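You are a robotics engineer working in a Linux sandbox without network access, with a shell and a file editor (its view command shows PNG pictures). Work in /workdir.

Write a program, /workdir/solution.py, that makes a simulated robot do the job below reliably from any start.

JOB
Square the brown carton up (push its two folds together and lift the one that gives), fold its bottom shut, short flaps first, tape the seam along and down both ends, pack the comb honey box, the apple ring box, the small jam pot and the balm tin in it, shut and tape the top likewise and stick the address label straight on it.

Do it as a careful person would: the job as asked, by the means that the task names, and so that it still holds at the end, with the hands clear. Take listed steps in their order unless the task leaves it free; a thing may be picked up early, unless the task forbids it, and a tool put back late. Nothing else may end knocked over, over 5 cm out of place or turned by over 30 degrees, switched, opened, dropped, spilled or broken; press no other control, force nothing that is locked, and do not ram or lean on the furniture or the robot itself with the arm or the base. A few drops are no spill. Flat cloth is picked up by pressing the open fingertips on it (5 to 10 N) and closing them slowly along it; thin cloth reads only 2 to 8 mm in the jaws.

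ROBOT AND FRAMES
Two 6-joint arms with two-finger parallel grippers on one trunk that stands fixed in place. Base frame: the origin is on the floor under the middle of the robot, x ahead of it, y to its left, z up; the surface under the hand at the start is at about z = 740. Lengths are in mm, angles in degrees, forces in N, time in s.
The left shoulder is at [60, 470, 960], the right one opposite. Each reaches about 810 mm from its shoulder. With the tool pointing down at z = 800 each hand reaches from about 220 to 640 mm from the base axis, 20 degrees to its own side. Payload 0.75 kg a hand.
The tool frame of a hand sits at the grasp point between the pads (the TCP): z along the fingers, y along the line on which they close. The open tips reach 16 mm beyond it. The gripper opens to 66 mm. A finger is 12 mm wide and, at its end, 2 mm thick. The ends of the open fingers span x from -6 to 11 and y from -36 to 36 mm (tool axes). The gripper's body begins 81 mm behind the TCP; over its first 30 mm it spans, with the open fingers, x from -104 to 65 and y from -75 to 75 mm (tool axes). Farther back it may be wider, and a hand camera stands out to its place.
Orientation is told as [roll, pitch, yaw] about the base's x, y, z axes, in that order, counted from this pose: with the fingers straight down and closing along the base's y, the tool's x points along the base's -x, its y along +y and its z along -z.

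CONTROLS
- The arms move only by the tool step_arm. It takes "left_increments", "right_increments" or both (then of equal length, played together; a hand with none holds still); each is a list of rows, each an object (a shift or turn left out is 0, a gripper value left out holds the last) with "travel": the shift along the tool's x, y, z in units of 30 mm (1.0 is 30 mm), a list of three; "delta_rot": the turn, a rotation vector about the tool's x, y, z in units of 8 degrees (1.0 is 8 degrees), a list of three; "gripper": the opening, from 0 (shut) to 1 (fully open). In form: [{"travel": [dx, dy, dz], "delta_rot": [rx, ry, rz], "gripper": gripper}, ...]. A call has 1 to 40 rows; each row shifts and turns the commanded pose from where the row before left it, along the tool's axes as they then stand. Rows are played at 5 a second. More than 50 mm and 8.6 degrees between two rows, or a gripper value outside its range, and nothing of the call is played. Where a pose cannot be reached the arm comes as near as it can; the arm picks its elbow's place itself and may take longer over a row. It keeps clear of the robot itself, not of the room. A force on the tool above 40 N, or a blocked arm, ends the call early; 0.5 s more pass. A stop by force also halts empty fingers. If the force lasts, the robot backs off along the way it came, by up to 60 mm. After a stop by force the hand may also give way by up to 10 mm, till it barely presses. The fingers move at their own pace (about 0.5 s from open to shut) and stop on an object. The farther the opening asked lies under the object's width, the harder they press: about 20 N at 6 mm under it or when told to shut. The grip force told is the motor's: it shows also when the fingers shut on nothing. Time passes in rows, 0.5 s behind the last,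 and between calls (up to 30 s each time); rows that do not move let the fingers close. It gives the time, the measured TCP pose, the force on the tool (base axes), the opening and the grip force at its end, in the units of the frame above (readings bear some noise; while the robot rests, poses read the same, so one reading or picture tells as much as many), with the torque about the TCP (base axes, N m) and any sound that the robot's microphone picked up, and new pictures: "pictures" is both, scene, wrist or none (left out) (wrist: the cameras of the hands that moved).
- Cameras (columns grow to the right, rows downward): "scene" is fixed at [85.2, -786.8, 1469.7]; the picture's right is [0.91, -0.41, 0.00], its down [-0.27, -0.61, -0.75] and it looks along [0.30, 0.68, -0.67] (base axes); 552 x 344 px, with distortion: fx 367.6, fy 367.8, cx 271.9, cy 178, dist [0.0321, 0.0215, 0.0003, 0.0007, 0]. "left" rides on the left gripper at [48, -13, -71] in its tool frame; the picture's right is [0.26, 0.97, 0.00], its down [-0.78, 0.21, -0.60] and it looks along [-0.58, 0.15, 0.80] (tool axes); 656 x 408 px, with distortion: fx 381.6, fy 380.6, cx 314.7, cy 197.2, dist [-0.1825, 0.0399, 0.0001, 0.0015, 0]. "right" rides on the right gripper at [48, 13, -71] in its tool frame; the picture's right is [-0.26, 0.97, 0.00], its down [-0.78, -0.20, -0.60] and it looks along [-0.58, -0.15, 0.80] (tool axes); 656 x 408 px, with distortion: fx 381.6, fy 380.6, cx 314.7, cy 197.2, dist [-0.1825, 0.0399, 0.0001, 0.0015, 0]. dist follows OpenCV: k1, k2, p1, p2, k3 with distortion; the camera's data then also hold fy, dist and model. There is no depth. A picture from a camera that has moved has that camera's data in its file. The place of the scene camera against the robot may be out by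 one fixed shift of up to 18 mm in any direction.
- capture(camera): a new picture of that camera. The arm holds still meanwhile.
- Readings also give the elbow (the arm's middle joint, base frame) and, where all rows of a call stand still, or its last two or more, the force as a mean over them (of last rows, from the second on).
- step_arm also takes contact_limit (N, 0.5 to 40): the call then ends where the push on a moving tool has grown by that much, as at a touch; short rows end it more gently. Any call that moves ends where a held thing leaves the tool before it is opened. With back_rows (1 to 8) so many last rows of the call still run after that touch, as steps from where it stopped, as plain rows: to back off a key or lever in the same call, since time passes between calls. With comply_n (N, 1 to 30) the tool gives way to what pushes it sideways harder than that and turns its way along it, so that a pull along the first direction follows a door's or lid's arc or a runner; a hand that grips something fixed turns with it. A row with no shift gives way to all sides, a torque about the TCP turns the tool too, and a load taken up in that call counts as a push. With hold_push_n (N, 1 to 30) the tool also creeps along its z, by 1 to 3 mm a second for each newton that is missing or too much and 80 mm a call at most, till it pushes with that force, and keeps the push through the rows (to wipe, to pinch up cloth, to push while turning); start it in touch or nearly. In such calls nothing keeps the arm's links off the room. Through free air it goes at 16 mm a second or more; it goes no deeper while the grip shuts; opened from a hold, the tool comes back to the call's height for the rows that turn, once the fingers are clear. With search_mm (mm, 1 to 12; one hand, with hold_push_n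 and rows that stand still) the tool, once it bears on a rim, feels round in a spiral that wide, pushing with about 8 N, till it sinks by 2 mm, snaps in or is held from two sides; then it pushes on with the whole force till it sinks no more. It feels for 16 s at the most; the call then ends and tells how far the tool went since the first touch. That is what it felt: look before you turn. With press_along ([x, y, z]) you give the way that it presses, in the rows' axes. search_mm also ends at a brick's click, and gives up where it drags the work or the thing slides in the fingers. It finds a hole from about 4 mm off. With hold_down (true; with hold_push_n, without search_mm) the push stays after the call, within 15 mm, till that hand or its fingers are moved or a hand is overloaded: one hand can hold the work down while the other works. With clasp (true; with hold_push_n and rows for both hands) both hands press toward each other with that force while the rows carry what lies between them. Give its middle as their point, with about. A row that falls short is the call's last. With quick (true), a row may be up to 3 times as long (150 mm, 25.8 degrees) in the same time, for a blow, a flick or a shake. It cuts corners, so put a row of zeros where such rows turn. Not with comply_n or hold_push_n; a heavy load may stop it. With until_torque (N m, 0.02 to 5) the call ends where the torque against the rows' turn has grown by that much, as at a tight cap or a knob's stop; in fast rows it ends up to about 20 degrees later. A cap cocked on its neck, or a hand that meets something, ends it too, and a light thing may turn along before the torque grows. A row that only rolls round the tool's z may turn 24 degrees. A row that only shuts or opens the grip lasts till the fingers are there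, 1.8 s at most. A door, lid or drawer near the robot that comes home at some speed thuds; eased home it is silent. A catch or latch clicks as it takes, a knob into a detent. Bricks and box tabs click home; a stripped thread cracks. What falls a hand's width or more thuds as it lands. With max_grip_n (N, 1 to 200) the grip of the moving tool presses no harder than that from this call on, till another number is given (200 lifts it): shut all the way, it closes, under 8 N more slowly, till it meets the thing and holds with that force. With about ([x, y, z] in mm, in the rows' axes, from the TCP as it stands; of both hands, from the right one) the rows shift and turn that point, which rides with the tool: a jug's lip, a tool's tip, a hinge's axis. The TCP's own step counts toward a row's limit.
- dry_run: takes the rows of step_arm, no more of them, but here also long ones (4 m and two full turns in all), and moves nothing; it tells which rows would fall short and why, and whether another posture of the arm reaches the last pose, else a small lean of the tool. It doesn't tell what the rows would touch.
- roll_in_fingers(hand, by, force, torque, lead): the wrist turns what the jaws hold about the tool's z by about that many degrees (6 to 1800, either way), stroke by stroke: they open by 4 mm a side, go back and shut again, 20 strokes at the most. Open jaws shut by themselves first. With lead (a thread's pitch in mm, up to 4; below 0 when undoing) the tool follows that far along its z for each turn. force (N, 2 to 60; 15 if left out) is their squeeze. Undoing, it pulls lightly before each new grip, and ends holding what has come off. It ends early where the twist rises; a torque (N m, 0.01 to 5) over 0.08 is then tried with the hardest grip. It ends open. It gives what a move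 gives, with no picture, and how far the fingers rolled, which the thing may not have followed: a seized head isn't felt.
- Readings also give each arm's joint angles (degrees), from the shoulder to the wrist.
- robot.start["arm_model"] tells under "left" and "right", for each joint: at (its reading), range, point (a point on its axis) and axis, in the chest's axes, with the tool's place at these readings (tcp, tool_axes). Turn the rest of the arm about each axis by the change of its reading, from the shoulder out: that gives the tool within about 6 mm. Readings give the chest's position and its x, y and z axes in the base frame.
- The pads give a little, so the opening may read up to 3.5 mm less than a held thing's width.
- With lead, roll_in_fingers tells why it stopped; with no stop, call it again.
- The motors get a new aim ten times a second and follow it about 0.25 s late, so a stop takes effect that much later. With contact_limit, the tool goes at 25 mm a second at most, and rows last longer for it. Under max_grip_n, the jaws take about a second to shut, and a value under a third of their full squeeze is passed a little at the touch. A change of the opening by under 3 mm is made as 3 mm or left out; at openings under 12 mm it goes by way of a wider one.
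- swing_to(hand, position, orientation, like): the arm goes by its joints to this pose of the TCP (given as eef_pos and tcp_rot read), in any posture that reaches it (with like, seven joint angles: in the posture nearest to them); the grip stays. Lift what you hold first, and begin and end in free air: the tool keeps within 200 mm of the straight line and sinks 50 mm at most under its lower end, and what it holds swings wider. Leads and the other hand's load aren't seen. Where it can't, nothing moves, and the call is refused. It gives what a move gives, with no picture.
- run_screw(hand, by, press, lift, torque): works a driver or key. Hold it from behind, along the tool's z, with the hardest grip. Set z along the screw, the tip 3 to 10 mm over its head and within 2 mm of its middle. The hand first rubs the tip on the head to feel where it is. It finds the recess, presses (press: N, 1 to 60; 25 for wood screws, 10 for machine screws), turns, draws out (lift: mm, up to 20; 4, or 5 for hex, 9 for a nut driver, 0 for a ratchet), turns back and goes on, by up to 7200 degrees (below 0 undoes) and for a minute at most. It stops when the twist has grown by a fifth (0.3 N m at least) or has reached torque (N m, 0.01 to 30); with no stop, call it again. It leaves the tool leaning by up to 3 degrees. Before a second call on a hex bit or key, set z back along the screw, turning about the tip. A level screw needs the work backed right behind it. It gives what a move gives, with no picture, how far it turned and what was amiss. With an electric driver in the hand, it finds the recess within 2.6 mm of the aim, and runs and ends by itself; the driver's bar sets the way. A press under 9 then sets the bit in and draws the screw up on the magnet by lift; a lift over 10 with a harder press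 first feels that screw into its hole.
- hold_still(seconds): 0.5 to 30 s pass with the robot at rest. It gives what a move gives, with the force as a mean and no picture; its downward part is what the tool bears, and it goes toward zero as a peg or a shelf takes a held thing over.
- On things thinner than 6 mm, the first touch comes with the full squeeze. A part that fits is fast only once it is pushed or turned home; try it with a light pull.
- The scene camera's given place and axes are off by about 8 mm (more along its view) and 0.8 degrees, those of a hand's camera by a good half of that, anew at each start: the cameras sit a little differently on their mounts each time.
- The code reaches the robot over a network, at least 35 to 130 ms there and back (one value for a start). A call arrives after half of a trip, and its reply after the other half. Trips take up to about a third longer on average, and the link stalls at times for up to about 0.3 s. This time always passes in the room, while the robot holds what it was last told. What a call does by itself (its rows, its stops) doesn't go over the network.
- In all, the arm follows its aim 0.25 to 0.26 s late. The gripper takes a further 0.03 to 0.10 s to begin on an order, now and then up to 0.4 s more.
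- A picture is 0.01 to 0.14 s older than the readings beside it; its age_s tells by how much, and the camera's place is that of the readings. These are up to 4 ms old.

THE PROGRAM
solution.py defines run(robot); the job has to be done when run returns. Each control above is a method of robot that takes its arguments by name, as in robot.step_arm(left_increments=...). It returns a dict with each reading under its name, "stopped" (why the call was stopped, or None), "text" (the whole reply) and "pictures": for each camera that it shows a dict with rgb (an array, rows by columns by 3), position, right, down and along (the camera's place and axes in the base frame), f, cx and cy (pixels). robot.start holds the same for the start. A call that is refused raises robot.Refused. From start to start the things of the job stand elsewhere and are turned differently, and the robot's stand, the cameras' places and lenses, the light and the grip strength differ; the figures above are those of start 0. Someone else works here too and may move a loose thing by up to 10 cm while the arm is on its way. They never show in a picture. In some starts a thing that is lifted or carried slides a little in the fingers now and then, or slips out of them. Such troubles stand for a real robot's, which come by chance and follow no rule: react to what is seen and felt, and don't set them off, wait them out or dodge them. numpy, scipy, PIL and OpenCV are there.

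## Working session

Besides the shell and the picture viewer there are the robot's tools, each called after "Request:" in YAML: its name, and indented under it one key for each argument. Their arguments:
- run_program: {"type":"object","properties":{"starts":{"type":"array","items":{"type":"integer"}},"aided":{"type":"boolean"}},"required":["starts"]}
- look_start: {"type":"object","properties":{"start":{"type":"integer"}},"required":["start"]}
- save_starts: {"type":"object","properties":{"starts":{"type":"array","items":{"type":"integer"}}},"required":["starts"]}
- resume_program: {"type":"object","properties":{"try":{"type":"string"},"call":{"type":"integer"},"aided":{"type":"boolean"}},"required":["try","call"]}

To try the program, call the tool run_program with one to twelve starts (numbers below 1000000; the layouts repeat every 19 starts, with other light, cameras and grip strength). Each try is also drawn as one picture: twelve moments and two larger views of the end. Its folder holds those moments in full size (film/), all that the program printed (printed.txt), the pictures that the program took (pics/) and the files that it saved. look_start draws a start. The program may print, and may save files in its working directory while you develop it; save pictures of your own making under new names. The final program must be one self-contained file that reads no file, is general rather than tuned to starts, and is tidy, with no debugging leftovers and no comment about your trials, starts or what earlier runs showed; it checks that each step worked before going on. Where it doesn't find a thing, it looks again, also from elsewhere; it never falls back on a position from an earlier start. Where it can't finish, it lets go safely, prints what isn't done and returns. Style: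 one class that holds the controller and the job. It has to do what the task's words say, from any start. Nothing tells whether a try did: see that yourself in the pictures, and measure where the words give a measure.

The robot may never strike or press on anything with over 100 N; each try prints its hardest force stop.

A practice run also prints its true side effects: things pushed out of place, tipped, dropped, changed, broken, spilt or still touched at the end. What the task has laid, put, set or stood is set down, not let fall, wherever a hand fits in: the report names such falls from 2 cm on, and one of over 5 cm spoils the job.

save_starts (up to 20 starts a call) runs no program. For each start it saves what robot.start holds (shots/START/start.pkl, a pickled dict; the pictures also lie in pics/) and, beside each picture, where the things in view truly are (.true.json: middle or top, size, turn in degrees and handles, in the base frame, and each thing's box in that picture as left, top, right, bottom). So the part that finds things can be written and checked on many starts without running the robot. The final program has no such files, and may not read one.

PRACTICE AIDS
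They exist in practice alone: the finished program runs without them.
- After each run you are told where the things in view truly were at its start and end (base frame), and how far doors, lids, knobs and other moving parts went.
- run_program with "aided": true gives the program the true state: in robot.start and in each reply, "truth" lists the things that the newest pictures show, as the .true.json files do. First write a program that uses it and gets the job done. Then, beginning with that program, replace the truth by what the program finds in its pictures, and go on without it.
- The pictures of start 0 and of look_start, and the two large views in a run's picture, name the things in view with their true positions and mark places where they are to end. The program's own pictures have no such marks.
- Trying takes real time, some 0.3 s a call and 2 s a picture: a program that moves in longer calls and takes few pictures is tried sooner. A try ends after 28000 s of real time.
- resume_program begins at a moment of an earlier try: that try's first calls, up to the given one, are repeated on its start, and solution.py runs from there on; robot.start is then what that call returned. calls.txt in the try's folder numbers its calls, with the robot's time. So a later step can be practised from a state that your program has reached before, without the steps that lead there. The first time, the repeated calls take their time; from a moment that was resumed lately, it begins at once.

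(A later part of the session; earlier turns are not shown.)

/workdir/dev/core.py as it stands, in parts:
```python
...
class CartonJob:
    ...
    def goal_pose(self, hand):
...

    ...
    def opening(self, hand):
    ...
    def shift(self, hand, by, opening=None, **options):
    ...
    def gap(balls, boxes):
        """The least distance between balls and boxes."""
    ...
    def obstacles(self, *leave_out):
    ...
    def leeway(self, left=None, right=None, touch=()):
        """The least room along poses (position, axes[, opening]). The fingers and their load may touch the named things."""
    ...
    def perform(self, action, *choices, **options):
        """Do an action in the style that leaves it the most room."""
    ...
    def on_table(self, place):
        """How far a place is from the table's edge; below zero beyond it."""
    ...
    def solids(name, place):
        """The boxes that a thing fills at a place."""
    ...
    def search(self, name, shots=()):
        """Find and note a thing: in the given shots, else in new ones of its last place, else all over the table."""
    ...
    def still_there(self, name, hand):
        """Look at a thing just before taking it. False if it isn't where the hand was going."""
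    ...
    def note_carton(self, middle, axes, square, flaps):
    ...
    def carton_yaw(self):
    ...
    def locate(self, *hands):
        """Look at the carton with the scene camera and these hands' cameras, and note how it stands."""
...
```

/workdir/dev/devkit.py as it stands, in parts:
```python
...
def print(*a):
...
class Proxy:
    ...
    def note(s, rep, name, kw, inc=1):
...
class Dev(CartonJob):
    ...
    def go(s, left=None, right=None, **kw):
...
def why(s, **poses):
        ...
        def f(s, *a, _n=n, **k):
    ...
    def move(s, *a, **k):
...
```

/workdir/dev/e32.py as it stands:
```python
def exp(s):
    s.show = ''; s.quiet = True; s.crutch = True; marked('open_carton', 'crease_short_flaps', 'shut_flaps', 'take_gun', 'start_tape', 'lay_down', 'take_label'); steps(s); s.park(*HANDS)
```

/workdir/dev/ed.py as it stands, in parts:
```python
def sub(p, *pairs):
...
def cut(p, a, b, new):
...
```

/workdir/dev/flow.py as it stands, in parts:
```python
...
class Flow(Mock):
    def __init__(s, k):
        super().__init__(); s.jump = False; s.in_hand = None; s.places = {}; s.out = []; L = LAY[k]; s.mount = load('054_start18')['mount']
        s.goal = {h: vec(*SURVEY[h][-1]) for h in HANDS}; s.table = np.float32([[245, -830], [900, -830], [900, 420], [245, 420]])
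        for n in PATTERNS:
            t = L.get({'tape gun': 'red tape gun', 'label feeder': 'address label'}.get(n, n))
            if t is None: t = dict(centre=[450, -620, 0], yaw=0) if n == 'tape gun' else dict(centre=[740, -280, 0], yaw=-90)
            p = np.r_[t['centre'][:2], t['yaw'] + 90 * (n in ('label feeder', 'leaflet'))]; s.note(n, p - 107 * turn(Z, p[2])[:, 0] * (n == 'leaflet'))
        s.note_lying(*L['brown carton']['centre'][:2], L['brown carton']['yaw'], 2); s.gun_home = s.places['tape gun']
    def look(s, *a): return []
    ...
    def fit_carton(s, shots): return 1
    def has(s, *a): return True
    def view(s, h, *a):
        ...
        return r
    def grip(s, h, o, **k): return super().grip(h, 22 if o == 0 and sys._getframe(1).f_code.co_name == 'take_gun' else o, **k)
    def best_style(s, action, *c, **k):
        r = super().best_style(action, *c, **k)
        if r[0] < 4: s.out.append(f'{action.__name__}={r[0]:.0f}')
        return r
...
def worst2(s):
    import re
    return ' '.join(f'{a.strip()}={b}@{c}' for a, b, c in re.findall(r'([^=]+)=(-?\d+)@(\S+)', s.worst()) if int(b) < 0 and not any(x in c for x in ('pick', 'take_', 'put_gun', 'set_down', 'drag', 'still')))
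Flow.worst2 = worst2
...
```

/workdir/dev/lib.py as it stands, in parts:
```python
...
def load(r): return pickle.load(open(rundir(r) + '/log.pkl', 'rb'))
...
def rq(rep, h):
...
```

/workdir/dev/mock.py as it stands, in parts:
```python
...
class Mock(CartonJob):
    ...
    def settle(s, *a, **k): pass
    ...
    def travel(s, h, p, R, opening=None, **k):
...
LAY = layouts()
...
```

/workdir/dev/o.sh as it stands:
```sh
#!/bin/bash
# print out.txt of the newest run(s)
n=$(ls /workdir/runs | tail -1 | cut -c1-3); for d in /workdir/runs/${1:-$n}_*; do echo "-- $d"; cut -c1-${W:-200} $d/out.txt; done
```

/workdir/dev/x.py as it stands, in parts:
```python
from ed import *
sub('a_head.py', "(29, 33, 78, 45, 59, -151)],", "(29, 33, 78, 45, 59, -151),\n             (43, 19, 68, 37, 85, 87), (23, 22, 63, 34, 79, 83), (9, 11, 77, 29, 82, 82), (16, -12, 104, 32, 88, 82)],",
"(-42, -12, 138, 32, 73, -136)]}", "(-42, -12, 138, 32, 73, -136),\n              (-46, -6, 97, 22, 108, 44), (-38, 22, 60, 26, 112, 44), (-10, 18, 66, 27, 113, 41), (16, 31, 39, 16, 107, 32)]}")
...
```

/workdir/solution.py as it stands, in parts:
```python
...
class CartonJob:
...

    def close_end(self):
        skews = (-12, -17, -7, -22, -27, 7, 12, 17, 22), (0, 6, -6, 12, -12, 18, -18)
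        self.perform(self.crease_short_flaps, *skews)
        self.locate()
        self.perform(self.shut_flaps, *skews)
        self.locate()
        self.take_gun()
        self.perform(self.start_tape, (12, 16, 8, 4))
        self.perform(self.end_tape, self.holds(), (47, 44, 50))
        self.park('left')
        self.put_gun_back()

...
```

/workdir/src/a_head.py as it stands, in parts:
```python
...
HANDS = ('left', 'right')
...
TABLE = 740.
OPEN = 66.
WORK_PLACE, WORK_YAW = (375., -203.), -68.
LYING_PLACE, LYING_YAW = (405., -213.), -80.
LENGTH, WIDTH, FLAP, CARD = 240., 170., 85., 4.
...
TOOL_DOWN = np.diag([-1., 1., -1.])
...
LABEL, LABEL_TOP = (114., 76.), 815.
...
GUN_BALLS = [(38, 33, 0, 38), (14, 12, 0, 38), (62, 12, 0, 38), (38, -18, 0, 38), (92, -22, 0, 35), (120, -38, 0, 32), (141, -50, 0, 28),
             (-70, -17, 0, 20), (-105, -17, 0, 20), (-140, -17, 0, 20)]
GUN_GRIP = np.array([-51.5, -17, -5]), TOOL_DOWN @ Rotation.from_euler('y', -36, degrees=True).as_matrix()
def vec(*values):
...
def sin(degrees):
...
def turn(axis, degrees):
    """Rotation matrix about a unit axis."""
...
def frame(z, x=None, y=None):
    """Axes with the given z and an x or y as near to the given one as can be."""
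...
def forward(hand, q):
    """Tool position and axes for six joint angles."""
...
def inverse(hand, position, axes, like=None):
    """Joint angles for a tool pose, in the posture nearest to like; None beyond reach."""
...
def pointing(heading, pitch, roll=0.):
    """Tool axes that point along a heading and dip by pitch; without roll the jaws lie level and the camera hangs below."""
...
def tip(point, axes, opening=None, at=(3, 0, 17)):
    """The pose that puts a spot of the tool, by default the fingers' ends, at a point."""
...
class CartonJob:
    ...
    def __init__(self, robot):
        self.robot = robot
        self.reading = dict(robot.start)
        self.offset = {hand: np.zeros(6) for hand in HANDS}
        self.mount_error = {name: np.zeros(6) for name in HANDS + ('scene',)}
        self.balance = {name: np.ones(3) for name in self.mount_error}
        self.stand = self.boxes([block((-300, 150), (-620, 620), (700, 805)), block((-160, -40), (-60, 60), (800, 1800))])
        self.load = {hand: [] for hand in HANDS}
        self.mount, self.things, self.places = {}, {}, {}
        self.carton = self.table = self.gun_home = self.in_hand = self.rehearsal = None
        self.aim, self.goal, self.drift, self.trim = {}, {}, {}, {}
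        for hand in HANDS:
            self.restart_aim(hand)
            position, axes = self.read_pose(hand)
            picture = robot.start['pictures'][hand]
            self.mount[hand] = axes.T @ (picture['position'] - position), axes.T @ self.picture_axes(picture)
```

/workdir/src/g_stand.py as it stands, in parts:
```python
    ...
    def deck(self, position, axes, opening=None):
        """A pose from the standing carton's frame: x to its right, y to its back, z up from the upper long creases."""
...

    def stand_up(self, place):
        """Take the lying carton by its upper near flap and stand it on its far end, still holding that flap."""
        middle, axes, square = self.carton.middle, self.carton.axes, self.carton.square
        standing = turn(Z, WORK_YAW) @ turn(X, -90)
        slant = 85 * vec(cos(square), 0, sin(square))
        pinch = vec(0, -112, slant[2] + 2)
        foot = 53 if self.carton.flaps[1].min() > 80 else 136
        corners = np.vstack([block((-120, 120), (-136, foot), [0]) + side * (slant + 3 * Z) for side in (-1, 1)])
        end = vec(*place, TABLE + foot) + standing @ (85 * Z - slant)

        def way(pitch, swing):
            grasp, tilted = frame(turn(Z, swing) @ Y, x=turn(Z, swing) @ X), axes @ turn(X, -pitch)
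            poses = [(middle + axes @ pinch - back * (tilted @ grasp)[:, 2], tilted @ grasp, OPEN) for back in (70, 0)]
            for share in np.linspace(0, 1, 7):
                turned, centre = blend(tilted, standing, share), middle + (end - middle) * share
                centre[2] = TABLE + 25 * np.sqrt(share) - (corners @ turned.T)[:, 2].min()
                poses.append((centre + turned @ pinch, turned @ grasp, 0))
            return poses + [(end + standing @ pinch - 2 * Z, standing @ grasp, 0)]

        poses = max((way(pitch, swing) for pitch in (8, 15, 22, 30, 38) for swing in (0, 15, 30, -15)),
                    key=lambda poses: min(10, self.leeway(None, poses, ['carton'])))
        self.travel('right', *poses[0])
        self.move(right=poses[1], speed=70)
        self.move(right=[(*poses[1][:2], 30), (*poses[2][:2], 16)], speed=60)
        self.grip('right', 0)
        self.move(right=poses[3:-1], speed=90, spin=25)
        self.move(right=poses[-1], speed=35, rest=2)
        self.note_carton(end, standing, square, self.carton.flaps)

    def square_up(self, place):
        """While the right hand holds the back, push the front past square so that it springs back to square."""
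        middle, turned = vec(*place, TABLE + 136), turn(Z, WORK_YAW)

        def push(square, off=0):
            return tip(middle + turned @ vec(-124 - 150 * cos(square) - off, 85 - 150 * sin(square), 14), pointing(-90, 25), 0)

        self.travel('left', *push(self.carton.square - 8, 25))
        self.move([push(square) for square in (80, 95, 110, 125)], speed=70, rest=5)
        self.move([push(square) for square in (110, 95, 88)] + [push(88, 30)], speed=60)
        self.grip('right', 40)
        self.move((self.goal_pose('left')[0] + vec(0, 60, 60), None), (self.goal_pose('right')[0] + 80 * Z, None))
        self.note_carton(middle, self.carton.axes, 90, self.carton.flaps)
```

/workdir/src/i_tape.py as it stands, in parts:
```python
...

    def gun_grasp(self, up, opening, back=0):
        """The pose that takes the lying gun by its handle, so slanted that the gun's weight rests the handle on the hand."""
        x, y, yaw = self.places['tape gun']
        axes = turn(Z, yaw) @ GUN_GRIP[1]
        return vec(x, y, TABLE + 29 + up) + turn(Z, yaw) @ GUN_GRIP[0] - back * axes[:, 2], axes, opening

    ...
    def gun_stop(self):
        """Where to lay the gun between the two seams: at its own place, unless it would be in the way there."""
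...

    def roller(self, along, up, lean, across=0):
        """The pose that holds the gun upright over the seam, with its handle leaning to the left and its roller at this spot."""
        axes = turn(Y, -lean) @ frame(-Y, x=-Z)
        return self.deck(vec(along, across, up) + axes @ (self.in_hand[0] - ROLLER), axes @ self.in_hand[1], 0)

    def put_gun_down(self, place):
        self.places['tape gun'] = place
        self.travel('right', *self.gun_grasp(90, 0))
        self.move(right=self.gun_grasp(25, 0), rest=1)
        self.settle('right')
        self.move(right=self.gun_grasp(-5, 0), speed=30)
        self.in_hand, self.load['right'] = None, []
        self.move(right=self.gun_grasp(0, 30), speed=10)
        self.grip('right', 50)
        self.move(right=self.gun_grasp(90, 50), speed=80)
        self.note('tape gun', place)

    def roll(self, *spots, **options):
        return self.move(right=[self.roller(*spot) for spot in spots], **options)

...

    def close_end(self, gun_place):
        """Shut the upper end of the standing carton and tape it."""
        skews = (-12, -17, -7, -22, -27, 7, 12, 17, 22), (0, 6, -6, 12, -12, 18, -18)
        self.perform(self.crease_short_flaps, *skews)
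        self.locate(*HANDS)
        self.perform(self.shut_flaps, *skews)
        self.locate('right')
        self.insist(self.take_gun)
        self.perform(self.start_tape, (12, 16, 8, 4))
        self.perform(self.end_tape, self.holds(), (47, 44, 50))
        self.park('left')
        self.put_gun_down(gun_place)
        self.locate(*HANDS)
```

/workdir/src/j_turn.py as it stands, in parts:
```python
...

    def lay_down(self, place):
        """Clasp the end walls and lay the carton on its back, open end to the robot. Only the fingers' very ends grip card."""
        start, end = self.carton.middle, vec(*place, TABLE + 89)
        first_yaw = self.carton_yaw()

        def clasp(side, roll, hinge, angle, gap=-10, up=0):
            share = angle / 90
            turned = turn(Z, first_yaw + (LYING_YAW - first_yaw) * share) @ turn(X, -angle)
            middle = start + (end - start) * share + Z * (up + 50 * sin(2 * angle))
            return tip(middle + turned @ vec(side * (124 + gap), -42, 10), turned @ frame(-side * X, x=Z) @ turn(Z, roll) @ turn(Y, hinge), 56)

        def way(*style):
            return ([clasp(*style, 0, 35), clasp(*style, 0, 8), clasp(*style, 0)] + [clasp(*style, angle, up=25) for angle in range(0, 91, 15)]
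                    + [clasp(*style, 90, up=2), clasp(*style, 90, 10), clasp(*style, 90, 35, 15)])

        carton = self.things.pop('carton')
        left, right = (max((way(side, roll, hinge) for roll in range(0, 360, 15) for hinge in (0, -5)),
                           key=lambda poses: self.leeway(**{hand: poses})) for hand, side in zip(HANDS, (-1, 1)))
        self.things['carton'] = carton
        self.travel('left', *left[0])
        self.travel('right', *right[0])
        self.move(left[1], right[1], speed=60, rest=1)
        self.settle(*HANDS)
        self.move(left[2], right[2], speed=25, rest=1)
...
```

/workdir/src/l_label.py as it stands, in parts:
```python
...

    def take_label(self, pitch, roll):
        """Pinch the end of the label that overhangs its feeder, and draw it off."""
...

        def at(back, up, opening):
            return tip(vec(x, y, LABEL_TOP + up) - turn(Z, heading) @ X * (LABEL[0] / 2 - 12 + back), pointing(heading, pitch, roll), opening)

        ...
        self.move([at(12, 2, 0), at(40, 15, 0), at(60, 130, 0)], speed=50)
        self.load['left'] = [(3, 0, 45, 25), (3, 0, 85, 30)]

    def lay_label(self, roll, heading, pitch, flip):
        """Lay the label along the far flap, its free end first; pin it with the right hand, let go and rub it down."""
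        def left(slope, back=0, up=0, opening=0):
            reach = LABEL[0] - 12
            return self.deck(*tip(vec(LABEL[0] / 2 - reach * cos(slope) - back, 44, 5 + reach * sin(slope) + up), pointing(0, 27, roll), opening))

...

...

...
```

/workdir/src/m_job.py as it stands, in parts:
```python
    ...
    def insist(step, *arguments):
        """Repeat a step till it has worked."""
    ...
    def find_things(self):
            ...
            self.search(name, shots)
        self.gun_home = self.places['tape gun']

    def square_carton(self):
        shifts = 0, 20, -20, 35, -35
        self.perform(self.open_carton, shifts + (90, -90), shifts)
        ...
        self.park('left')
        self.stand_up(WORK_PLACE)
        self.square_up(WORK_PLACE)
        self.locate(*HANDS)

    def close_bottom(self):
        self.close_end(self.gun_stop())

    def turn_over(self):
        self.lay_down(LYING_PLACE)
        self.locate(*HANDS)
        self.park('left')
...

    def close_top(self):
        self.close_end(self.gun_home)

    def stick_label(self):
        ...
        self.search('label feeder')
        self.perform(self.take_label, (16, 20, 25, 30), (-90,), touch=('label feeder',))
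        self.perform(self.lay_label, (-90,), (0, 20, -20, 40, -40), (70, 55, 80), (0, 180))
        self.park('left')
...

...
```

```bash
cd /workdir/dev; python3 - <<'E'
from ed import *
sub('a_head.py', "WORK_PLACE, WORK_YAW = (375., -203.), -68.\nLYING_PLACE, LYING_YAW = (405., -213.), -80.", "WORK_PLACE, WORK_YAW = (375., -203.), -69.\nLYING_PLACES, LYING_YAW = ((405., -213.), (405., -240.), (380., -250.), (425., -240.)), -80.")
sub('g_stand.py', "def stand_up(self, place):", "def stand_up(self):", "end = vec(*place, TABLE + foot)", "end = vec(*WORK_PLACE, TABLE + foot)", "def square_up(self, place):", "def square_up(self):", "vec(*place, TABLE + 136)", "vec(*WORK_PLACE, TABLE + 136)",
"""        self.grip('right', 40)
        self.move((self.goal_pose('left')[0] + vec(0, 60, 60), None), (self.goal_pose('right')[0] + 80 * Z, None))
        self.note_carton(middle, self.carton.axes, 90, self.carton.flaps)
""", '''        self.shift('left', vec(0, 60, 60))
        self.note_carton(middle, self.carton.axes, 90, self.carton.flaps)

    def misplaced(self, slack):
        """How many times the slack, in mm and thirds of a degree, the standing carton is off its work place."""
        return max(np.linalg.norm(self.carton.middle[:2] - WORK_PLACE), 3 * abs(self.carton_yaw() - WORK_YAW)) / slack

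    def straighten(self):
        """Slide the carton, which the right hand holds by a flap, onto its work place, and let go."""
        for _ in range(3):
            self.locate('left')
            if self.misplaced(7) < 1:
                break
            carton, (position, axes) = self.carton, self.goal_pose('right')
            middle, turned = vec(*WORK_PLACE, carton.middle[2]), turn(Z, WORK_YAW - self.carton_yaw())
            self.move(right=(middle + turned @ (position - carton.middle), turned @ axes), speed=30, spin=10, rest=2)
            self.note_carton(middle, turned @ carton.axes, carton.square, carton.flaps)
        self.grip('right', 40)
        self.shift('right', 80 * Z)
        self.locate(*HANDS)

    def take_by_flap(self, tilt):
        """Pinch the standing carton's near flap from above."""
        def at(up, opening):
            return self.deck(vec(0, -87, 61 + up), frame(-Z, x=X) @ turn(Y, tilt), opening)

        self.travel('right', *at(70, OPEN))
        self.move(right=at(0, OPEN), speed=70)
        self.grip('right', 0)

    def keep_in_place(self):
        """Bring the open carton back to its work place if it has strayed."""
        if self.misplaced(17) > 1:
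            self.perform(self.take_by_flap, (0, 15, -15, 30, -30))
            self.straighten()
''')
cut('j_turn.py', "    def lay_down(", None, '''    def plan_lay_down(self, place):
        """The roomiest way to clasp the end walls and lay the carton on its back: room, place and each hand's poses.

        The hands stay about square to the walls, since only the fingers' very ends grip card.
        """
        start, end, first_yaw = self.carton.middle, vec(*place, TABLE + 89), self.carton_yaw()

        def clasp(side, roll, hinge, near, angle, gap=-10, up=0):
            share = angle / 90
            turned = turn(Z, first_yaw + (LYING_YAW - first_yaw) * share) @ turn(X, -angle)
            middle = start + (end - start) * share + Z * (up + 50 * sin(2 * angle))
            return tip(middle + turned @ vec(side * (124 + gap), -near, 10), turned @ frame(-side * X, x=Z) @ turn(Z, roll) @ turn(Y, hinge), 56)

        def way(hand, *style):
            poses = ([clasp(*style, 0, 28), clasp(*style, 0, 8), clasp(*style, 0)] + [clasp(*style, angle, up=25) for angle in range(0, 91, 15)]
                     + [clasp(*style, 90, up=2), clasp(*style, 90, 10), clasp(*style, 90, 30, 15)])
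            return self.leeway(**{hand: poses}), poses

        carton = self.things.pop('carton')
        ways = [max((way(hand, side, roll, hinge, near) for roll in range(0, 360, 15) for hinge in (0, -5) for near in (42, 30)), key=lambda way: way[0])
                for hand, side in zip(HANDS, (-1, 1))]
        self.things['carton'] = carton
        return min(ways[0][0], ways[1][0]), end, ways[0][1], ways[1][1]

    def nudge(self, heading, pitch):
        """Turn the carton a little to face the robot, by a push on the left end of its near wall."""
        def at(out):
            return self.deck(*tip(vec(-105, -89 - out, -60), pointing(heading, pitch), 0))

        self.travel('left', *at(25))
        self.move([at(-22), at(25)], speed=30)

    def lay_down(self):
        """Lay the carton on its back, open end to the robot. False if it had to be turned first."""
        plans = []
        for place in LYING_PLACES:
            plans.append(self.plan_lay_down(place))
            if plans[-1][0] > 6:
                break
        room, end, left, right = max(plans, key=lambda plan: plan[0])
        if room < 3 and self.carton_yaw() > -76:
            self.perform(self.nudge, (30, 20, 10, 40, 0), (45, 30, 60))
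            self.locate(*HANDS)
            return False
        if room < -5:
            raise RuntimeError('there is no room to lay the carton down')
        self.travel('left', *left[0])
        self.travel('right', *right[0])
        self.move(left[1], right[1], speed=60, rest=1)
        self.settle(*HANDS)
        self.move(left[2], right[2], speed=25, rest=1)
        self.move(left[3:-3], right[3:-3], speed=70, spin=24)
        self.move(left[-3], right[-3], speed=30, rest=1)
        self.move(left[-2:], right[-2:], speed=40)
        self.note_carton(end, turn(Z, LYING_YAW), 90, [[0] * 4, [90] * 4])
        return True
''')
sub('m_job.py', """        self.stand_up(WORK_PLACE)
        self.square_up(WORK_PLACE)
        self.locate(*HANDS)
""", """        self.stand_up()
        self.square_up()
        self.straighten()
""", "        self.lay_down(LYING_PLACE)\n", "        self.insist(self.lay_down)\n", """        self.stand_up(WORK_PLACE)
        self.grip('right', 40)
        self.shift('right', 80 * Z)
        self.locate(*HANDS)
""", """        self.stand_up()
        self.straighten()
""")
sub('i_tape.py', "        self.perform(self.crease_short_flaps, *skews)\n", "        self.keep_in_place()\n        self.perform(self.crease_short_flaps, *skews)\n")
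s = open('flow.py').read()
s = s.replace("    def has(", """    def nudge(s, *a):
        super().nudge(*a)
        if not s.rehearsal: c = s.carton; s.note_carton(c.middle + (13, 5, 0), turn(Z, -5) @ c.axes, 90, c.flaps); s.out.append(f'nudge{a}')
    def has(""")
open('flow.py', 'w').write(s)
E
python3 mk.py; time python3 flow.py
```

```text
0: shut_flaps=2 nudge(30, 45) shut_flaps=2 [close_top: apart=-4@end_tape] lay_label=-0 16s
1: FAIL square_carton the right arm cannot reach [ 443. -138. 1066.] ['straighten', 'shift', 'move'] 1s
2: shut_flaps=2 nudge(30, 45) shut_flaps=2 [close_top: apart=-1@end_tape] lay_label=-0 17s
3: open_carton=3 shut_flaps=2 nudge(30, 45) shut_flaps=2 [close_top: apart=-1@end_tape] lay_label=-0 15s
4: shut_flaps=2 nudge(30, 45) shut_flaps=2 lay_label=-0 17s
5: shut_flaps=2 nudge(30, 45) shut_flaps=2 [close_top: apart=-3@end_tape] lay_label=-0 19s
6: shut_flaps=2 nudge(30, 45) shut_flaps=2 [close_top: apart=-4@end_tape] take_label=-inf FAIL stick_label there is no room to take label ['perform'] 14s
7: shut_flaps=2 nudge(30, 45) shut_flaps=2 take_label=1 lay_label=-0 16s
8: shut_flaps=2 nudge(30, 45) shut_flaps=2 lay_label=-0 17s
9: shut_flaps=2 nudge(30, 45) shut_flaps=2 [close_top: apart=-3@end_tape] lay_label=-0 15s
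10: open_carton=-1 [square_carton: rtape gun=-1@open_carton] shut_flaps=2 FAIL close_bottom the right arm cannot reach [ 324. -518.  774.] ['close_end', 'insist', '<genexpr>'] 2s
11: shut_flaps=2 FAIL close_bottom the right arm cannot reach [ 327. -524.  794.] ['close_end', 'insist', '<genexpr>'] 3s
12: shut_flaps=2 nudge(30, 45) shut_flaps=2 FAIL close_top the right arm cannot reach [ 312. -555.  759.] ['close_end', 'put_gun_down', 'move'] 14s
13: shut_flaps=2 FAIL close_bottom the right arm cannot reach [ 344. -502.  764.] ['close_end', 'insist', '<genexpr>'] 2s
14: open_carton=2 FAIL square_carton the right arm cannot reach [ 443. -138. 1066.] ['straighten', 'shift', 'move'] 1s
15: shut_flaps=2 nudge(30, 45) shut_flaps=2 lay_label=-0 17s
16: open_carton=-7 FAIL square_carton the right arm cannot reach [ 443. -138. 1066.] ['straighten', 'shift', 'move'] 1s
17: open_carton=3 FAIL square_carton the right arm cannot reach [ 443. -138. 1066.] ['straighten', 'shift', 'move'] 1s
18: shut_flaps=2 nudge(30, 45) shut_flaps=2 [close_top: apart=-4@end_tape] lay_label=-0 15s
real	1m43.664s
user	3m24.447s
sys	0m0.259s
```

```bash
cd /workdir/dev; cat > t46.py <<'E'
from flow import *
s = Flow(18); s.things = {}
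for k in LAY:
    t = LAY[k].get('red tape gun'); f = LAY[k]['address label']
    print(k, t and np.round([*t['centre'][:2], t['yaw']]).astype(int).tolist(), np.round([*f['centre'][:2], f['yaw'] + 90]).astype(int).tolist(), end=' | ')
print()
for tilt in (-36, 0, 12):
    print('tilt', tilt)
    for y in (-440, -480, -520, -560, -600, -640, -680):
        o = []
        for x in range(350, 541, 20):
            R = TOOL_DOWN @ turn(Y, tilt); P = [(vec(x - 51.5, y - 17, 764 + u), R, 50) for u in (-5, 0, 50, 110)]
            o.append(max(-99, round(s.leeway(right=P))))
        print(y, ' '.join(f'{a:4}' for a in o))
print(why(s, 'right', (vec(400 - 51.5, -537, 764), GUN_GRIP[1], 50)), inverse('right', vec(400 - 51.5, -537, 764), GUN_GRIP[1]))
for k in (6, 7):
    s = Flow(k); x, y, heading = s.places['label feeder']
    for pitch in (16, 25):
      for dh in (0, -15, 15):
        P = [tip(vec(x, y, LABEL_TOP + up) - turn(Z, heading) @ X * (LABEL[0] / 2 - 12 + back), pointing(heading + dh, pitch, -90), 24) for back, up in ((40, 10), (0, 0), (60, 130))]
        print(k, pitch, dh, [why(s, 'left', p) for p in P], inverse('left', *P[0][:2]))
E
python3 t46.py
```

```text
0 [392, -626, 10] [503, 50, 0] | 1 [485, -576, 9] [541, 137, 29] | 2 [372, -594, 0] [503, 100, 0] | 3 [402, -678, 12] [530, 12, 0] | 4 [418, -436, 15] [568, 189, 2] | 5 [392, -576, 10] [503, 100, 0] | 6 [415, -664, 1] [506, 46, 29] | 7 [529, -510, 0] [659, 148, -31] | 8 [511, -505, 5] [570, 88, 22] | 9 [392, -576, 10] [503, 100, 0] | 10 [374, -497, 5] [523, 155, 12] | 11 [380, -512, -6] [467, 247, 7] | 12 [360, -529, 10] [563, 55, -2] | 13 [392, -476, 10] [503, 200, 0] | 14 [354, -590, 14] [490, 75, 4] | 15 None [553, 50, 0] | 16 None [525, 159, 1] | 17 None [514, 23, -19] | 18 [392, -626, 10] [503, 50, 0] |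 
tilt -36
-440  -99  -99  -99  -99  -99  -99  -99  -99  -99  -99
-480  -99  -99  -99  -99  -99  -99  -99  -99  -99  -99
-520  -99  -99   -6   -4   -2    0    1    1   -1   -2
-560   -8   -5   -2    1    4    6    5    3    2    1
-600   -5    3    6    9   11    9    8    7    6    5
-640    5   12   15   15   14   12   11   10    9    8
-680   19   20   19   18   16   15   14   13   12   11
tilt 0
-440   12   14   16   18   21   23   25   28   30   33
-480   12   14   16   18   21   23   25   28   30   33
-520   13   15   17   19   21   24   26   29   31   33
-560   14   16   18   20   23   25   27   30   32   32
-600   16   18   20   22   24   27   29   31   33   31
-640   19   21   23   25   27   29   31   33   31   28
-680   22   24   25   27   29   32   33   31   28   26
tilt 12
-440   27   30   32   34   37   38   35   33   30   28
-480   27   30   32   35   37   38   35   33   30   28
-520   28   30   33   35   37   37   35   32   30   27
-560   29   31   34   36   38   36   34   31   29   26
-600   31   33   35   37   37   35   32   30   27   24
-640   32   35   37   37   35   33   30   28   25   22
-680   35   37   36   34   32   30   28   25   22   19
lim=-4 [ -21.4   19.   155.3  155.2   30.8 -175.9]
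6 16 0 ['lim=-10 q3=7', 'lim=-9 q3=12 label fee#0=13', 'lim=-1 q3=5'] [  71.6   77.4   28.6  -71.6   95.4 -161.7]
6 16 -15 ['lim=6', 'lim=6 comb hone#9=9 label fee#0=13', 'lim=12'] [  71.8   61.1   63.   -78.9   77.7 -147.7]
6 16 15 ['far', 'far', 'far'] None
6 25 0 ['lim=-5 q3=12', 'lim=-4 label fee#0=11', 'lim=-3 q3=4'] [  70.4   71.6   34.2  -63.4   91.6 -161.7]
6 25 -15 ['lim=10', 'lim=10 label fee#0=11', 'lim=6'] [  70.5   57.2   64.1  -70.7   73.  -152.8]
6 25 15 ['far', 'far', 'far'] None
7 16 0 ['lim=-1', 'lim=-1 label fee#0=13', 'lim=3'] [ 25.7  41.  110.  172.9  45.2 -86.4]
7 16 -15 ['', 'label fee#0=13', ''] [ 18.2  42.6 105.9 142.3  47.2 -70.6]
7 16 15 ['', 'label fee#0=13', ''] [  33.7   41.5  108.7 -156.    46.  -102.1]
7 25 0 ['lim=1', 'lim=2 label fee#0=11', 'q5=5 lim=11'] [ 25.9  37.1 108.2 170.9  30.5 -84.3]
7 25 -15 ['', 'label fee#0=11', ''] [ 19.   38.8 104.4 133.6  34.7 -61.4]
7 25 15 ['', 'label fee#0=11', 'q5=10'] [  33.2   37.6  107.  -149.9   32.3 -108.7]
```

```bash
cd /workdir/dev; python3 - <<'E'
from ed import *
sub('g_stand.py', "        self.shift('right', 80 * Z)\n", "        self.move(right=self.at_flap(-12, 75, 40), speed=70)\n")
cut('g_stand.py', "    def take_by_flap(", "        self.grip('right', 0)\n\n    def keep_in", '''    def at_flap(self, tilt, up, opening):
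        """The pose that pinches the standing carton's near flap from above."""
        return self.deck(vec(0, -87, 61 + up), frame(-Z, x=X) @ turn(Y, tilt), opening)

    def take_by_flap(self, tilt):
        self.travel('right', *self.at_flap(tilt, 70, OPEN))
        self.move(right=self.at_flap(tilt, 0, OPEN), speed=70)
''')
cut('i_tape.py', "    def gun_grasp(", "    def roller(", '''    def gun_grasp(self, place, up, opening, axes=GUN_GRIP[1]):
        """The pose that takes the lying gun by its handle; by default so slanted that the gun's weight rests the handle on the hand."""
        return vec(*place[:2], TABLE + 29 + up) + turn(Z, place[2]) @ GUN_GRIP[0], turn(Z, place[2]) @ axes, opening

    def gun_room(self, place):
        """How well a place suits the gun between the seams: clear of the carton's work place, and easy to take it from."""
        own = self.things.pop('tape gun')
        corners = np.column_stack([np.vstack(self.solids('tape gun', place)), np.zeros(24)])
        room = min(self.leeway(right=[self.gun_grasp(place, up, 50) for up in (110, 50, -5)]), self.gap(corners, self.obstacles()) - 10,
                   (-560 - place[1]) / 2, self.on_table(place) - 70)
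        self.things['tape gun'] = own
        return room

    def grip_gun(self, axes):
        """True if the right hand has closed on the gun's handle."""
        self.travel('right', *self.gun_grasp(self.places['tape gun'], 90, 50, axes))
        if not self.still_there('tape gun', 'right'):
            return False
        place = self.places['tape gun']
        self.move(right=self.gun_grasp(place, 50, 50, axes), rest=1)
        self.settle('right')
        self.move(right=self.gun_grasp(place, 0, 50, axes), speed=60)
        self.grip('right', 0)
        if not 17 < self.opening('right') < 28:
            self.release_gun(place, axes)
            return False
        self.gun_home = place if self.gun_home is None else self.gun_home
        return True

    def release_gun(self, place, axes):
        self.move(right=self.gun_grasp(place, 0, 30, axes), speed=10)
        self.grip('right', 50)
        self.move(right=self.gun_grasp(place, 90, 50, axes), speed=80)
        self.note('tape gun', place)

    def slide_gun(self, place):
        """Slide the gun over the table to a place. True once it lies there."""
        if np.abs(self.places['tape gun'] - place).max() > 12 and self.grip_gun(TOOL_DOWN):
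            self.move(right=self.gun_grasp(place, 1, 0, TOOL_DOWN), speed=45, spin=10, rest=1)
            self.release_gun(place, TOOL_DOWN)
            self.search('tape gun')
        return np.abs(self.places['tape gun'] - place).max() <= 12

    def lay_gun_ready(self):
        """True once the gun lies where it suits."""
        now = self.places['tape gun']
        if self.gun_room(now) < 7:
            places = [vec(*place) for place in itertools.product(range(380, 481, 25), (-610, -635, -660), (5, 15))]
            self.slide_gun(max(places, key=lambda place: min(16, self.gun_room(place)) - np.linalg.norm(place - now) / 50))
        return self.gun_room(self.places['tape gun']) > 3

    def take_gun(self):
        """True if the right hand has lifted the gun."""
        if self.gun_room(self.places['tape gun']) < 1:
            self.lay_gun_ready()
        if not self.grip_gun(GUN_GRIP[1]):
            return False
        self.things.pop('tape gun')
        self.in_hand = GUN_GRIP
        self.load['right'] = [(*(vec(*ball[:3]) - GUN_GRIP[0]) @ GUN_GRIP[1], ball[3]) for ball in GUN_BALLS]
        self.move(right=self.gun_grasp(self.places['tape gun'], 110, 0), speed=80)
        return True

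''')
cut('i_tape.py', "    def put_gun_down(", "    def roll(", '''    def put_gun_down(self):
        place = self.places['tape gun']
        self.travel('right', *self.gun_grasp(place, 90, 0))
        self.move(right=self.gun_grasp(place, 25, 0), rest=1)
        self.settle('right')
        self.move(right=self.gun_grasp(place, -5, 0), speed=30)
        self.in_hand, self.load['right'] = None, []
        self.release_gun(place, GUN_GRIP[1])

''')
sub('i_tape.py', "def close_end(self, gun_place):", "def close_end(self):", "self.put_gun_down(gun_place)", "self.put_gun_down()")
sub('m_job.py', "        self.gun_home = self.places['tape gun']\n", "", "        shifts = 0, 20", "        self.insist(self.lay_gun_ready)\n        shifts = 0, 20",
 "self.close_end(self.gun_stop())", "self.close_end()", "self.close_end(self.gun_home)", "self.close_end()\n        self.insist(self.slide_gun, self.gun_home)",
 """        self.perform(self.take_label, (16, 20, 25, 30), (-90,), touch=('label feeder',))
        self.perform(self.lay_label, (-90,), """, """        self.perform(self.take_label, (16, 20, 25, 30), (0, -8, 8, -16, 16, -24), touch=('label feeder',))
        self.perform(self.lay_label, """)
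sub('l_label.py', "def take_label(self, pitch, roll):", "def take_label(self, pitch, skew):", "pointing(heading, pitch, roll), opening)", "pointing(heading + skew, pitch, -90), opening)",
 "        self.load['left'] = [(3, 0, 45", "        self.label_grip = turn(Y, 27 - pitch) @ pointing(skew, pitch, -90)\n        self.load['left'] = [(3, 0, 45",
 "def lay_label(self, roll, heading", "def lay_label(self, heading", "pointing(0, 27, roll)", "self.label_grip")
sub('a_head.py', "self.gun_home = self.in_hand", "self.gun_home = self.label_grip = self.in_hand")
s = open('flow.py').read()
s = s.replace("s.gun_home = s.places['tape gun']", "s.gun_home = None").replace("== 'take_gun'", "== 'grip_gun'").replace("'put_gun', ", "'_gun', ").replace("if r[0] < 4:", "if r[0] < 1.5:")
s = s.replace("; s.out.append(f'nudge{a}')", "").replace("    def has(", """    def slide_gun(s, p):
        if np.abs(s.places['tape gun'] - p).max() > 12: s.out.append(f'slide{p.round().astype(int)}')
        return super().slide_gun(p)
    def has(""").replace("if int(b) < 0 and", "if int(b) < -4 * ('apart' in a) and")
open('flow.py', 'w').write(s)
E
python3 mk.py; time python3 flow.py
```

```text
0: lay_label=-0 16s
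1: slide[ 480 -610   15] slide[ 485 -576    9] 16s
2: slide[ 380 -610   15] slide[ 372 -594    0] lay_label=-0 17s
3:  15s
4: slide[ 430 -610   15] slide[ 418 -436   15] lay_label=-0 17s
5: lay_label=-0 19s
6:  16s
7: slide[ 480 -610   15] slide[ 529 -510    0] 17s
8: slide[ 480 -610   15] slide[ 511 -505    5] 17s
9: lay_label=-0 16s
10: slide[ 380 -610   15] slide[ 374 -497    5] lay_label=-0 15s
11: slide[ 380 -610   15] slide[ 380 -512   -6] lay_label=-0 16s
12: slide[ 380 -610   15] slide[ 360 -529   10] lay_label=-0 16s
13: slide[ 380 -610   15] slide[ 392 -476   10] lay_label=-0 17s
14: slide[ 380 -635   15] slide[ 354 -590   14] lay_label=-0 16s
15:  17s
16: open_carton=-7 [square_carton: lstand=-6@open_carton llim=-1@open_carton] lay_label=-0 18s
17: lay_label=-0 16s
18: lay_label=-0 16s
real	2m44.992s
user	5m15.225s
sys	0m0.358s
```

```bash
cd /workdir/dev; python3 mk.py e32.py
```

```text
(no output)
```

Request:
run_program:
  starts: [13]
  aided: true

```text
start 13: the program ran to its end; ended at 192 s after 69 calls; force stops 2, the hardest at 40 N; side effects: none; picture: runs/055_start13/film.png
truly, at the start (base frame, mm): brown carton middle [358.0, -45.0, 742.0], turned -90.0 degrees; comb honey box middle [356.0, 192.0, 755.0], turned -37.0 degrees; brown carton inside top [313.0, -45.0, 828.0], turned -90.0 degrees; apple ring box middle [335.0, 368.0, 758.0], turned -105.0 degrees; balm tin middle [489.0, 321.0, 753.0], turned -103.0 degrees; address label middle [503.0, 200.0, 815.0], turned -90.0 degrees; label feeder middle [529.0, 200.0, 777.0], turned -90.0 degrees; brown carton left bottom flap middle [268.0, -10.0, 749.0], turned to 0.0 degrees (shut 90.0, open 0.0); brown carton front bottom flap middle [264.0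, -45.0, 742.0], turned to 0.0 degrees (shut 90.0, open 0.0); brown carton left wall middle [358.0, -10.0, 749.0], turned to 2.0 degrees (shut 90.0, open 0.0); brown carton left top flap middle [448.0, -10.0, 749.0], turned to 0.0 degrees (shut 90.0, open 0.0); brown carton back bottom flap middle [264.0, -215.0, 752.0], turned to 0.0 degrees (shut 90.0, open 0.0); brown carton front top flap middle [452.0, -45.0, 742.0], turned to 0.0 degrees (shut 90.0, open 0.0); brown carton back wall middle [358.0, -215.0, 752.0], turned to 178.0 degrees (shut 90.0, open 0.0); brown carton back top flap middle [452.0, -215.0, 752.0], turned to 0.0 degrees (shut 90.0, open 0.0)
truly, at the end (base frame, mm): brown carton middle [365.0, -39.0, 742.0], turned -90.0 degrees; comb honey box middle [356.0, 192.0, 755.0], turned -37.0 degrees; brown carton inside top [321.0, -39.0, 829.0], turned -90.0 degrees; apple ring box middle [335.0, 368.0, 758.0], turned -105.0 degrees; small jam pot middle [264.0, 253.0, 759.0], turned -7.0 degrees; balm tin middle [489.0, 321.0, 753.0], turned -103.0 degrees; address label middle [503.0, 200.0, 815.0], turned -90.0 degrees; brown carton back top flap middle [459.0, -209.0, 751.0], turned to 0.4 degrees (shut 90.0, open 0.0); brown carton back wall middle [366.0, -209.0, 752.0], turned to 178.0 degrees (shut 90.0, open 0.0); brown carton right wall middle [366.0, -244.0, 745.0], turned to 2.0 degrees (shut 90.0, open 0.0); brown carton left bottom flap middle [275.0, -4.0, 748.0], turned to 0.4 degrees (shut 90.0, open 0.0); brown carton left wall middle [365.0, -4.0, 749.0], turned to 2.0 degrees (shut 90.0, open 0.0); brown carton front bottom flap middle [271.0, -39.0, 742.0], turned to -0.0 degrees (shut 90.0, open 0.0); brown carton back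 bottom flap middle [272.0, -209.0, 751.0], turned to 0.5 degrees (shut 90.0, open 0.0); leaflet middle [737.0, -150.0, 873.0], turned -90.0 degrees; brown carton left top flap middle [455.0, -4.0, 748.0], turned to 0.3 degrees (shut 90.0, open 0.0)
truly, parts that move: brown carton left bottom flap turns from 90 (shut) to 0 (open) degrees: 0 at the start, 0 to 0.4 on the way, 0.4 at the end; brown carton front bottom flap turns from 90 (shut) to 0 (open) degrees: 0 at the start, 0 to 0 on the way, -0 at the end; brown carton left wall turns from 90 (shut) to 0 (open) degrees: 2 at the start, 2 to 2 on the way, 2 at the end; brown carton left top flap turns from 90 (shut) to 0 (open) degrees: 0 at the start, 0 to 0.3 on the way, 0.3 at the end; brown carton back bottom flap turns from 90 (shut) to 0 (open) degrees: 0 at the start, 0 to 0.5 on the way, 0.5 at the end; brown carton front top flap turns from 90 (shut) to 0 (open) degrees: 0 at the start, 0 to 0.2 on the way, 0 at the end; brown carton back wall turns from 90 (shut) to 0 (open) degrees: 178 at the start, 178 to 178 on the way, 178 at the end; brown carton back top flap turns from 90 (shut) to 0 (open) degrees: 0 at the start, 0 to 0.4 on the way, 0.4 at the end
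```

```bash
cd /workdir/dev; ./o.sh
```

```text
-- /workdir/runs/055_start13
flat [358.3 -47.3 -90.7] (1993, 2301)
== find_things #14 51s
  #16 find tape gun 0.56 [ 388. -479.   11.] err [ 1. -0.  2.]
  #16 find tape gun 0.56 [ 388. -479.   11.] err [ 1. -0.  2.]
#36 106s L[365 90 756] e[0 0 0] F[-1 1 0] g50 R[358 -344 760] e[0 0 0] F[-2 -1 0] g50 STOP stopped in row 7 (left hand): the force on the tool passed its limit at 40 N (the readings are from after the
#40 116s L[368 95 756] e[0 0 0] F[0 2 -1] g50 R[374 -313 900] e[0 0 0] F[-2 -1 0] g50 STOP stopped in row 15 (right hand): the force on the tool passed its limit at 40 N (the readings are from after t
== open_carton #42 120s
#45 carton [360. -208.] y-92.1 sq90 [-1 1 1 1] q(91, 357) err[-5 -81 82 -2 88] true[0 0 0 0 0 0 0 0] CRUTCH
#48 137s R[261 -193 838] e[0 0 0] F[-1 -1 -1] g66 STOP ached as far as the arm can: row 17 (row 17: the arm would meet the robot's body; short by 8.0 mm and 3.0 degr
#50 139s R[260 -189 836] e[-1 0 -1] F[-1 -4 -1] g66 STOP ached as far as the arm can: row 1 (row 1: the arm would meet the robot's body; short by 13.0 mm and 3.0 degre
#52 141s R[261 -186 835] e[0 0 0] F[1 -1 0] g30 STOP ached as far as the arm can: row 1 (row 1: the arm would meet the robot's body; short by 11.0 mm and 3.0 degre
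#61 carton [356. -200.] y-98.0 sq96 [-5 11 12 -6] q(32, 303) err[-8 -74 129 -7 94] true[0 0 0 0 0 0 0 0] CRUTCH
#64 carton [364. -126.] y-90.4 sq2 [4 2 1 -1] q(281, 327) err[-1 1 0 0 0] true[0 0 0 0 0 0 0 0]
#67 carton [364. -125.] y-90.6 sq2 [3 2 0 2] q(304, 341) err[-1 1 -1 0 0] true[0 0 0 0 0 0 0 0]
Traceback (most recent call last):
  File "solution.py", line 1763, in run
    try: exp(s)
         ~~~^^^
  File "solution.py", line 1815, in exp
    s.show = ''; s.quiet = True; s.crutch = True; marked('open_carton', 'crease_short_flaps', 'shut_flaps', 'take_gun', 'start_tape', 'lay_down', 'take_label'); steps(s); s.park(*HANDS)
                                                                                                                                                                 ~~~~~^^^
  File "solution.py", line 1803, in steps
    for n in STEPS[STEPS.index(first):STEPS.index(last) + 1]: getattr(s, n)(); s.mark(n)
                                                              ~~~~~~~~~~~~~^^
  File "solution.py", line 1626, in square_carton
    self.straighten()
    ~~~~~~~~~~~~~~~^^
  File "solution.py", line 1111, in straighten
    self.move(right=self.at_flap(-12, 75, 40), speed=70)
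    ~~~~~~~~~^^^^^^^^^^^^^^^^^^^^^^^^^^^^^^^^^^^^^^^^^^^
  File "solution.py", line 327, in move
    raise RuntimeError(f'the {hand} arm cannot reach {here[hand][0].round()}')
RuntimeError: the right arm cannot reach [ 382. -207.  857.]
```

```bash
cd /workdir/dev; cat > lg.py <<'E'
from lib import *
import os
D = load(sys.argv[1]); a, b = int(sys.argv[2]), int(sys.argv[3]); H = sys.argv[4] if len(sys.argv) > 4 else 'lr'
for l in D['log']:
    if a <= l['n'] <= b:
        r = l['rep']; o = f"#{l['n']} {l['call'][:4]} {r['clock']:.0f}s {[v for k, v in l['kw'].items() if k.endswith('ments')]} "
        for h in HANDS:
            if h[0] in H:
                p = forward(h, rq(r, h) + D['offset'][h])[0]; o += f"{h[0].upper()}{p.round().astype(int)} F{vec(*r[h + '_ft_force']).round().astype(int)} g{r[h + '_grip_width']:.1f} "
                if 'tracks' in l and h in l['tracks']: o += f"e{(p - forward(h, l['tracks'][h][-1] + D['offset'][h])[0]).round().astype(int)} "
        print(' '.join((o + (r.get('stopped') or '')[8:60]).split()).replace('[ ', '['))
E
python3 lg.py 055_start13 30 42; cd ../runs/055_start13; stat -c '%y %n' c0*_right.jpg c0*scene.jpg log.pkl | cut -c12-19,36- | sort | tr '\n' ' '; python3 -c "
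import pickle; D=pickle.load(open('log.pkl','rb')); print(D['offset'], D['mount_error'])"
```

```text
#30 step 99s [5, 5] L[358 95 756] F[-7 9 13] g49.2 e[-2 1 2] R[354 -355 758] F[2 1 3] g49.7 e[0 1 0]
#31 step 100s [3, 3] L[361 93 756] F[-11 13 12] g49.2 e[1 -1 2] R[354 -356 758] F[1 0 3] g49.7 e[0 0 -1]
#32 step 102s [3, 3] L[361 92 756] F[-1 5 15] g49.2 e[1 -1 2] R[355 -357 758] F[5 2 -5] g49.7 e[0 -1 -1]
#33 step 103s [3, 3] L[361 93 756] F[0 4 18] g49.2 e[1 -1 2] R[355 -357 758] F[4 2 -6] g49.7 e[0 -1 -1]
#34 step 105s [8, 8] L[365 90 756] F[-2 2 2] g49.7 R[358 -344 760] F[-3 -1 0] g49.7 in row 7 (left hand): the force on the tool passed i
#35 swin 106s [] L[365 89 756] F[-1 2 0] g49.9 R[358 -344 760] F[-1 -2 -1] g49.7
#36 swin 106s [] L[365 90 756] F[-1 1 0] g49.9 e[5 11 2] R[358 -344 760] F[-2 -1 0] g49.7 e[3 -10 2]
#37 step 110s [17, 17] L[366 89 756] F[-2 15 13] g49.4 e[6 9 1] R[358 -339 819] F[0 -15 -5] g49.7 e[3 -13 -2]
#38 step 114s [35, 35] L[368 95 756] F[-2 3 3] g49.9 R[374 -313 900] F[3 0 3] g49.7 in row 15 (right hand): the force on the tool passed
#39 swin 115s [] L[368 95 756] F[-1 1 0] g49.9 R[374 -313 900] F[2 1 2] g49.7
#40 swin 116s [] L[368 95 756] F[0 2 -1] g49.9 e[8 11 2] R[374 -313 900] F[-2 -1 0] g49.7 e[17 -163 -20]
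#41 step 118s [9, 9] L[370 117 785] F[8 -7 -6] g49.9 e[1 0 -1] R[375 -327 951] F[0 2 -5] g49.7 e[1 1 1]
#42 step 120s [7, 7] L[368 157 914] F[-1 1 -6] g49.9 e[0 0 -2] R[373 -388 1010] F[2 1 -5] g49.7 e[0 1 0]
16:30:29 c000_right.jpg 16:30:29 c000_scene.jpg 16:30:42 c003_right.jpg 16:30:51 c004_right.jpg 16:30:51 c004_scene.jpg 16:31:04 c005_right.jpg 16:31:13 c006_right.jpg 16:31:27 c007_right.jpg 16:31:41 c008_right.jpg 16:31:53 c009_right.jpg 16:32:06 c010_right.jpg 16:32:06 c010_scene.jpg 16:32:25 c011_right.jpg 16:32:31 c012_right.jpg 16:32:39 c013_right.jpg 16:32:46 c014_right.jpg 16:33:25 c016_right.jpg 16:34:28 c025_right.jpg 16:36:33 c044_right.jpg 16:36:35 c045_scene.jpg 16:38:00 c061_right.jpg 16:38:00 c061_scene.jpg 16:38:15 c064_right.jpg 16:38:15 c064_scene.jpg 16:38:28 c067_right.jpg 16:38:28 c067_scene.jpg 16:38:38 log.pkl {'left': array([ 1.04185511,  0.08580819, -0.17385404, -1.28910126, -1.49922296,
        6.10234565]), 'right': array([-0.52416203, -0.07238433, -0.00812728,  0.36596436,  1.35125413,
        0.3347769 ])} {'left': array([ 2.23581852e+00,  1.07287258e+00,  7.41946516e+00, -1.68726406e-01,
       -7.25184693e-03, -4.95624515e-01]), 'right': array([-0.19720549, -2.46687833,  0.43771621,  0.04969755,  0.12251286,
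        0.0377556 ]), 'scene': array([-0.7708728 ,  3.52376897, -8.29855591,  0.54281953,  0.19214525,
       -0.61127067])}
```

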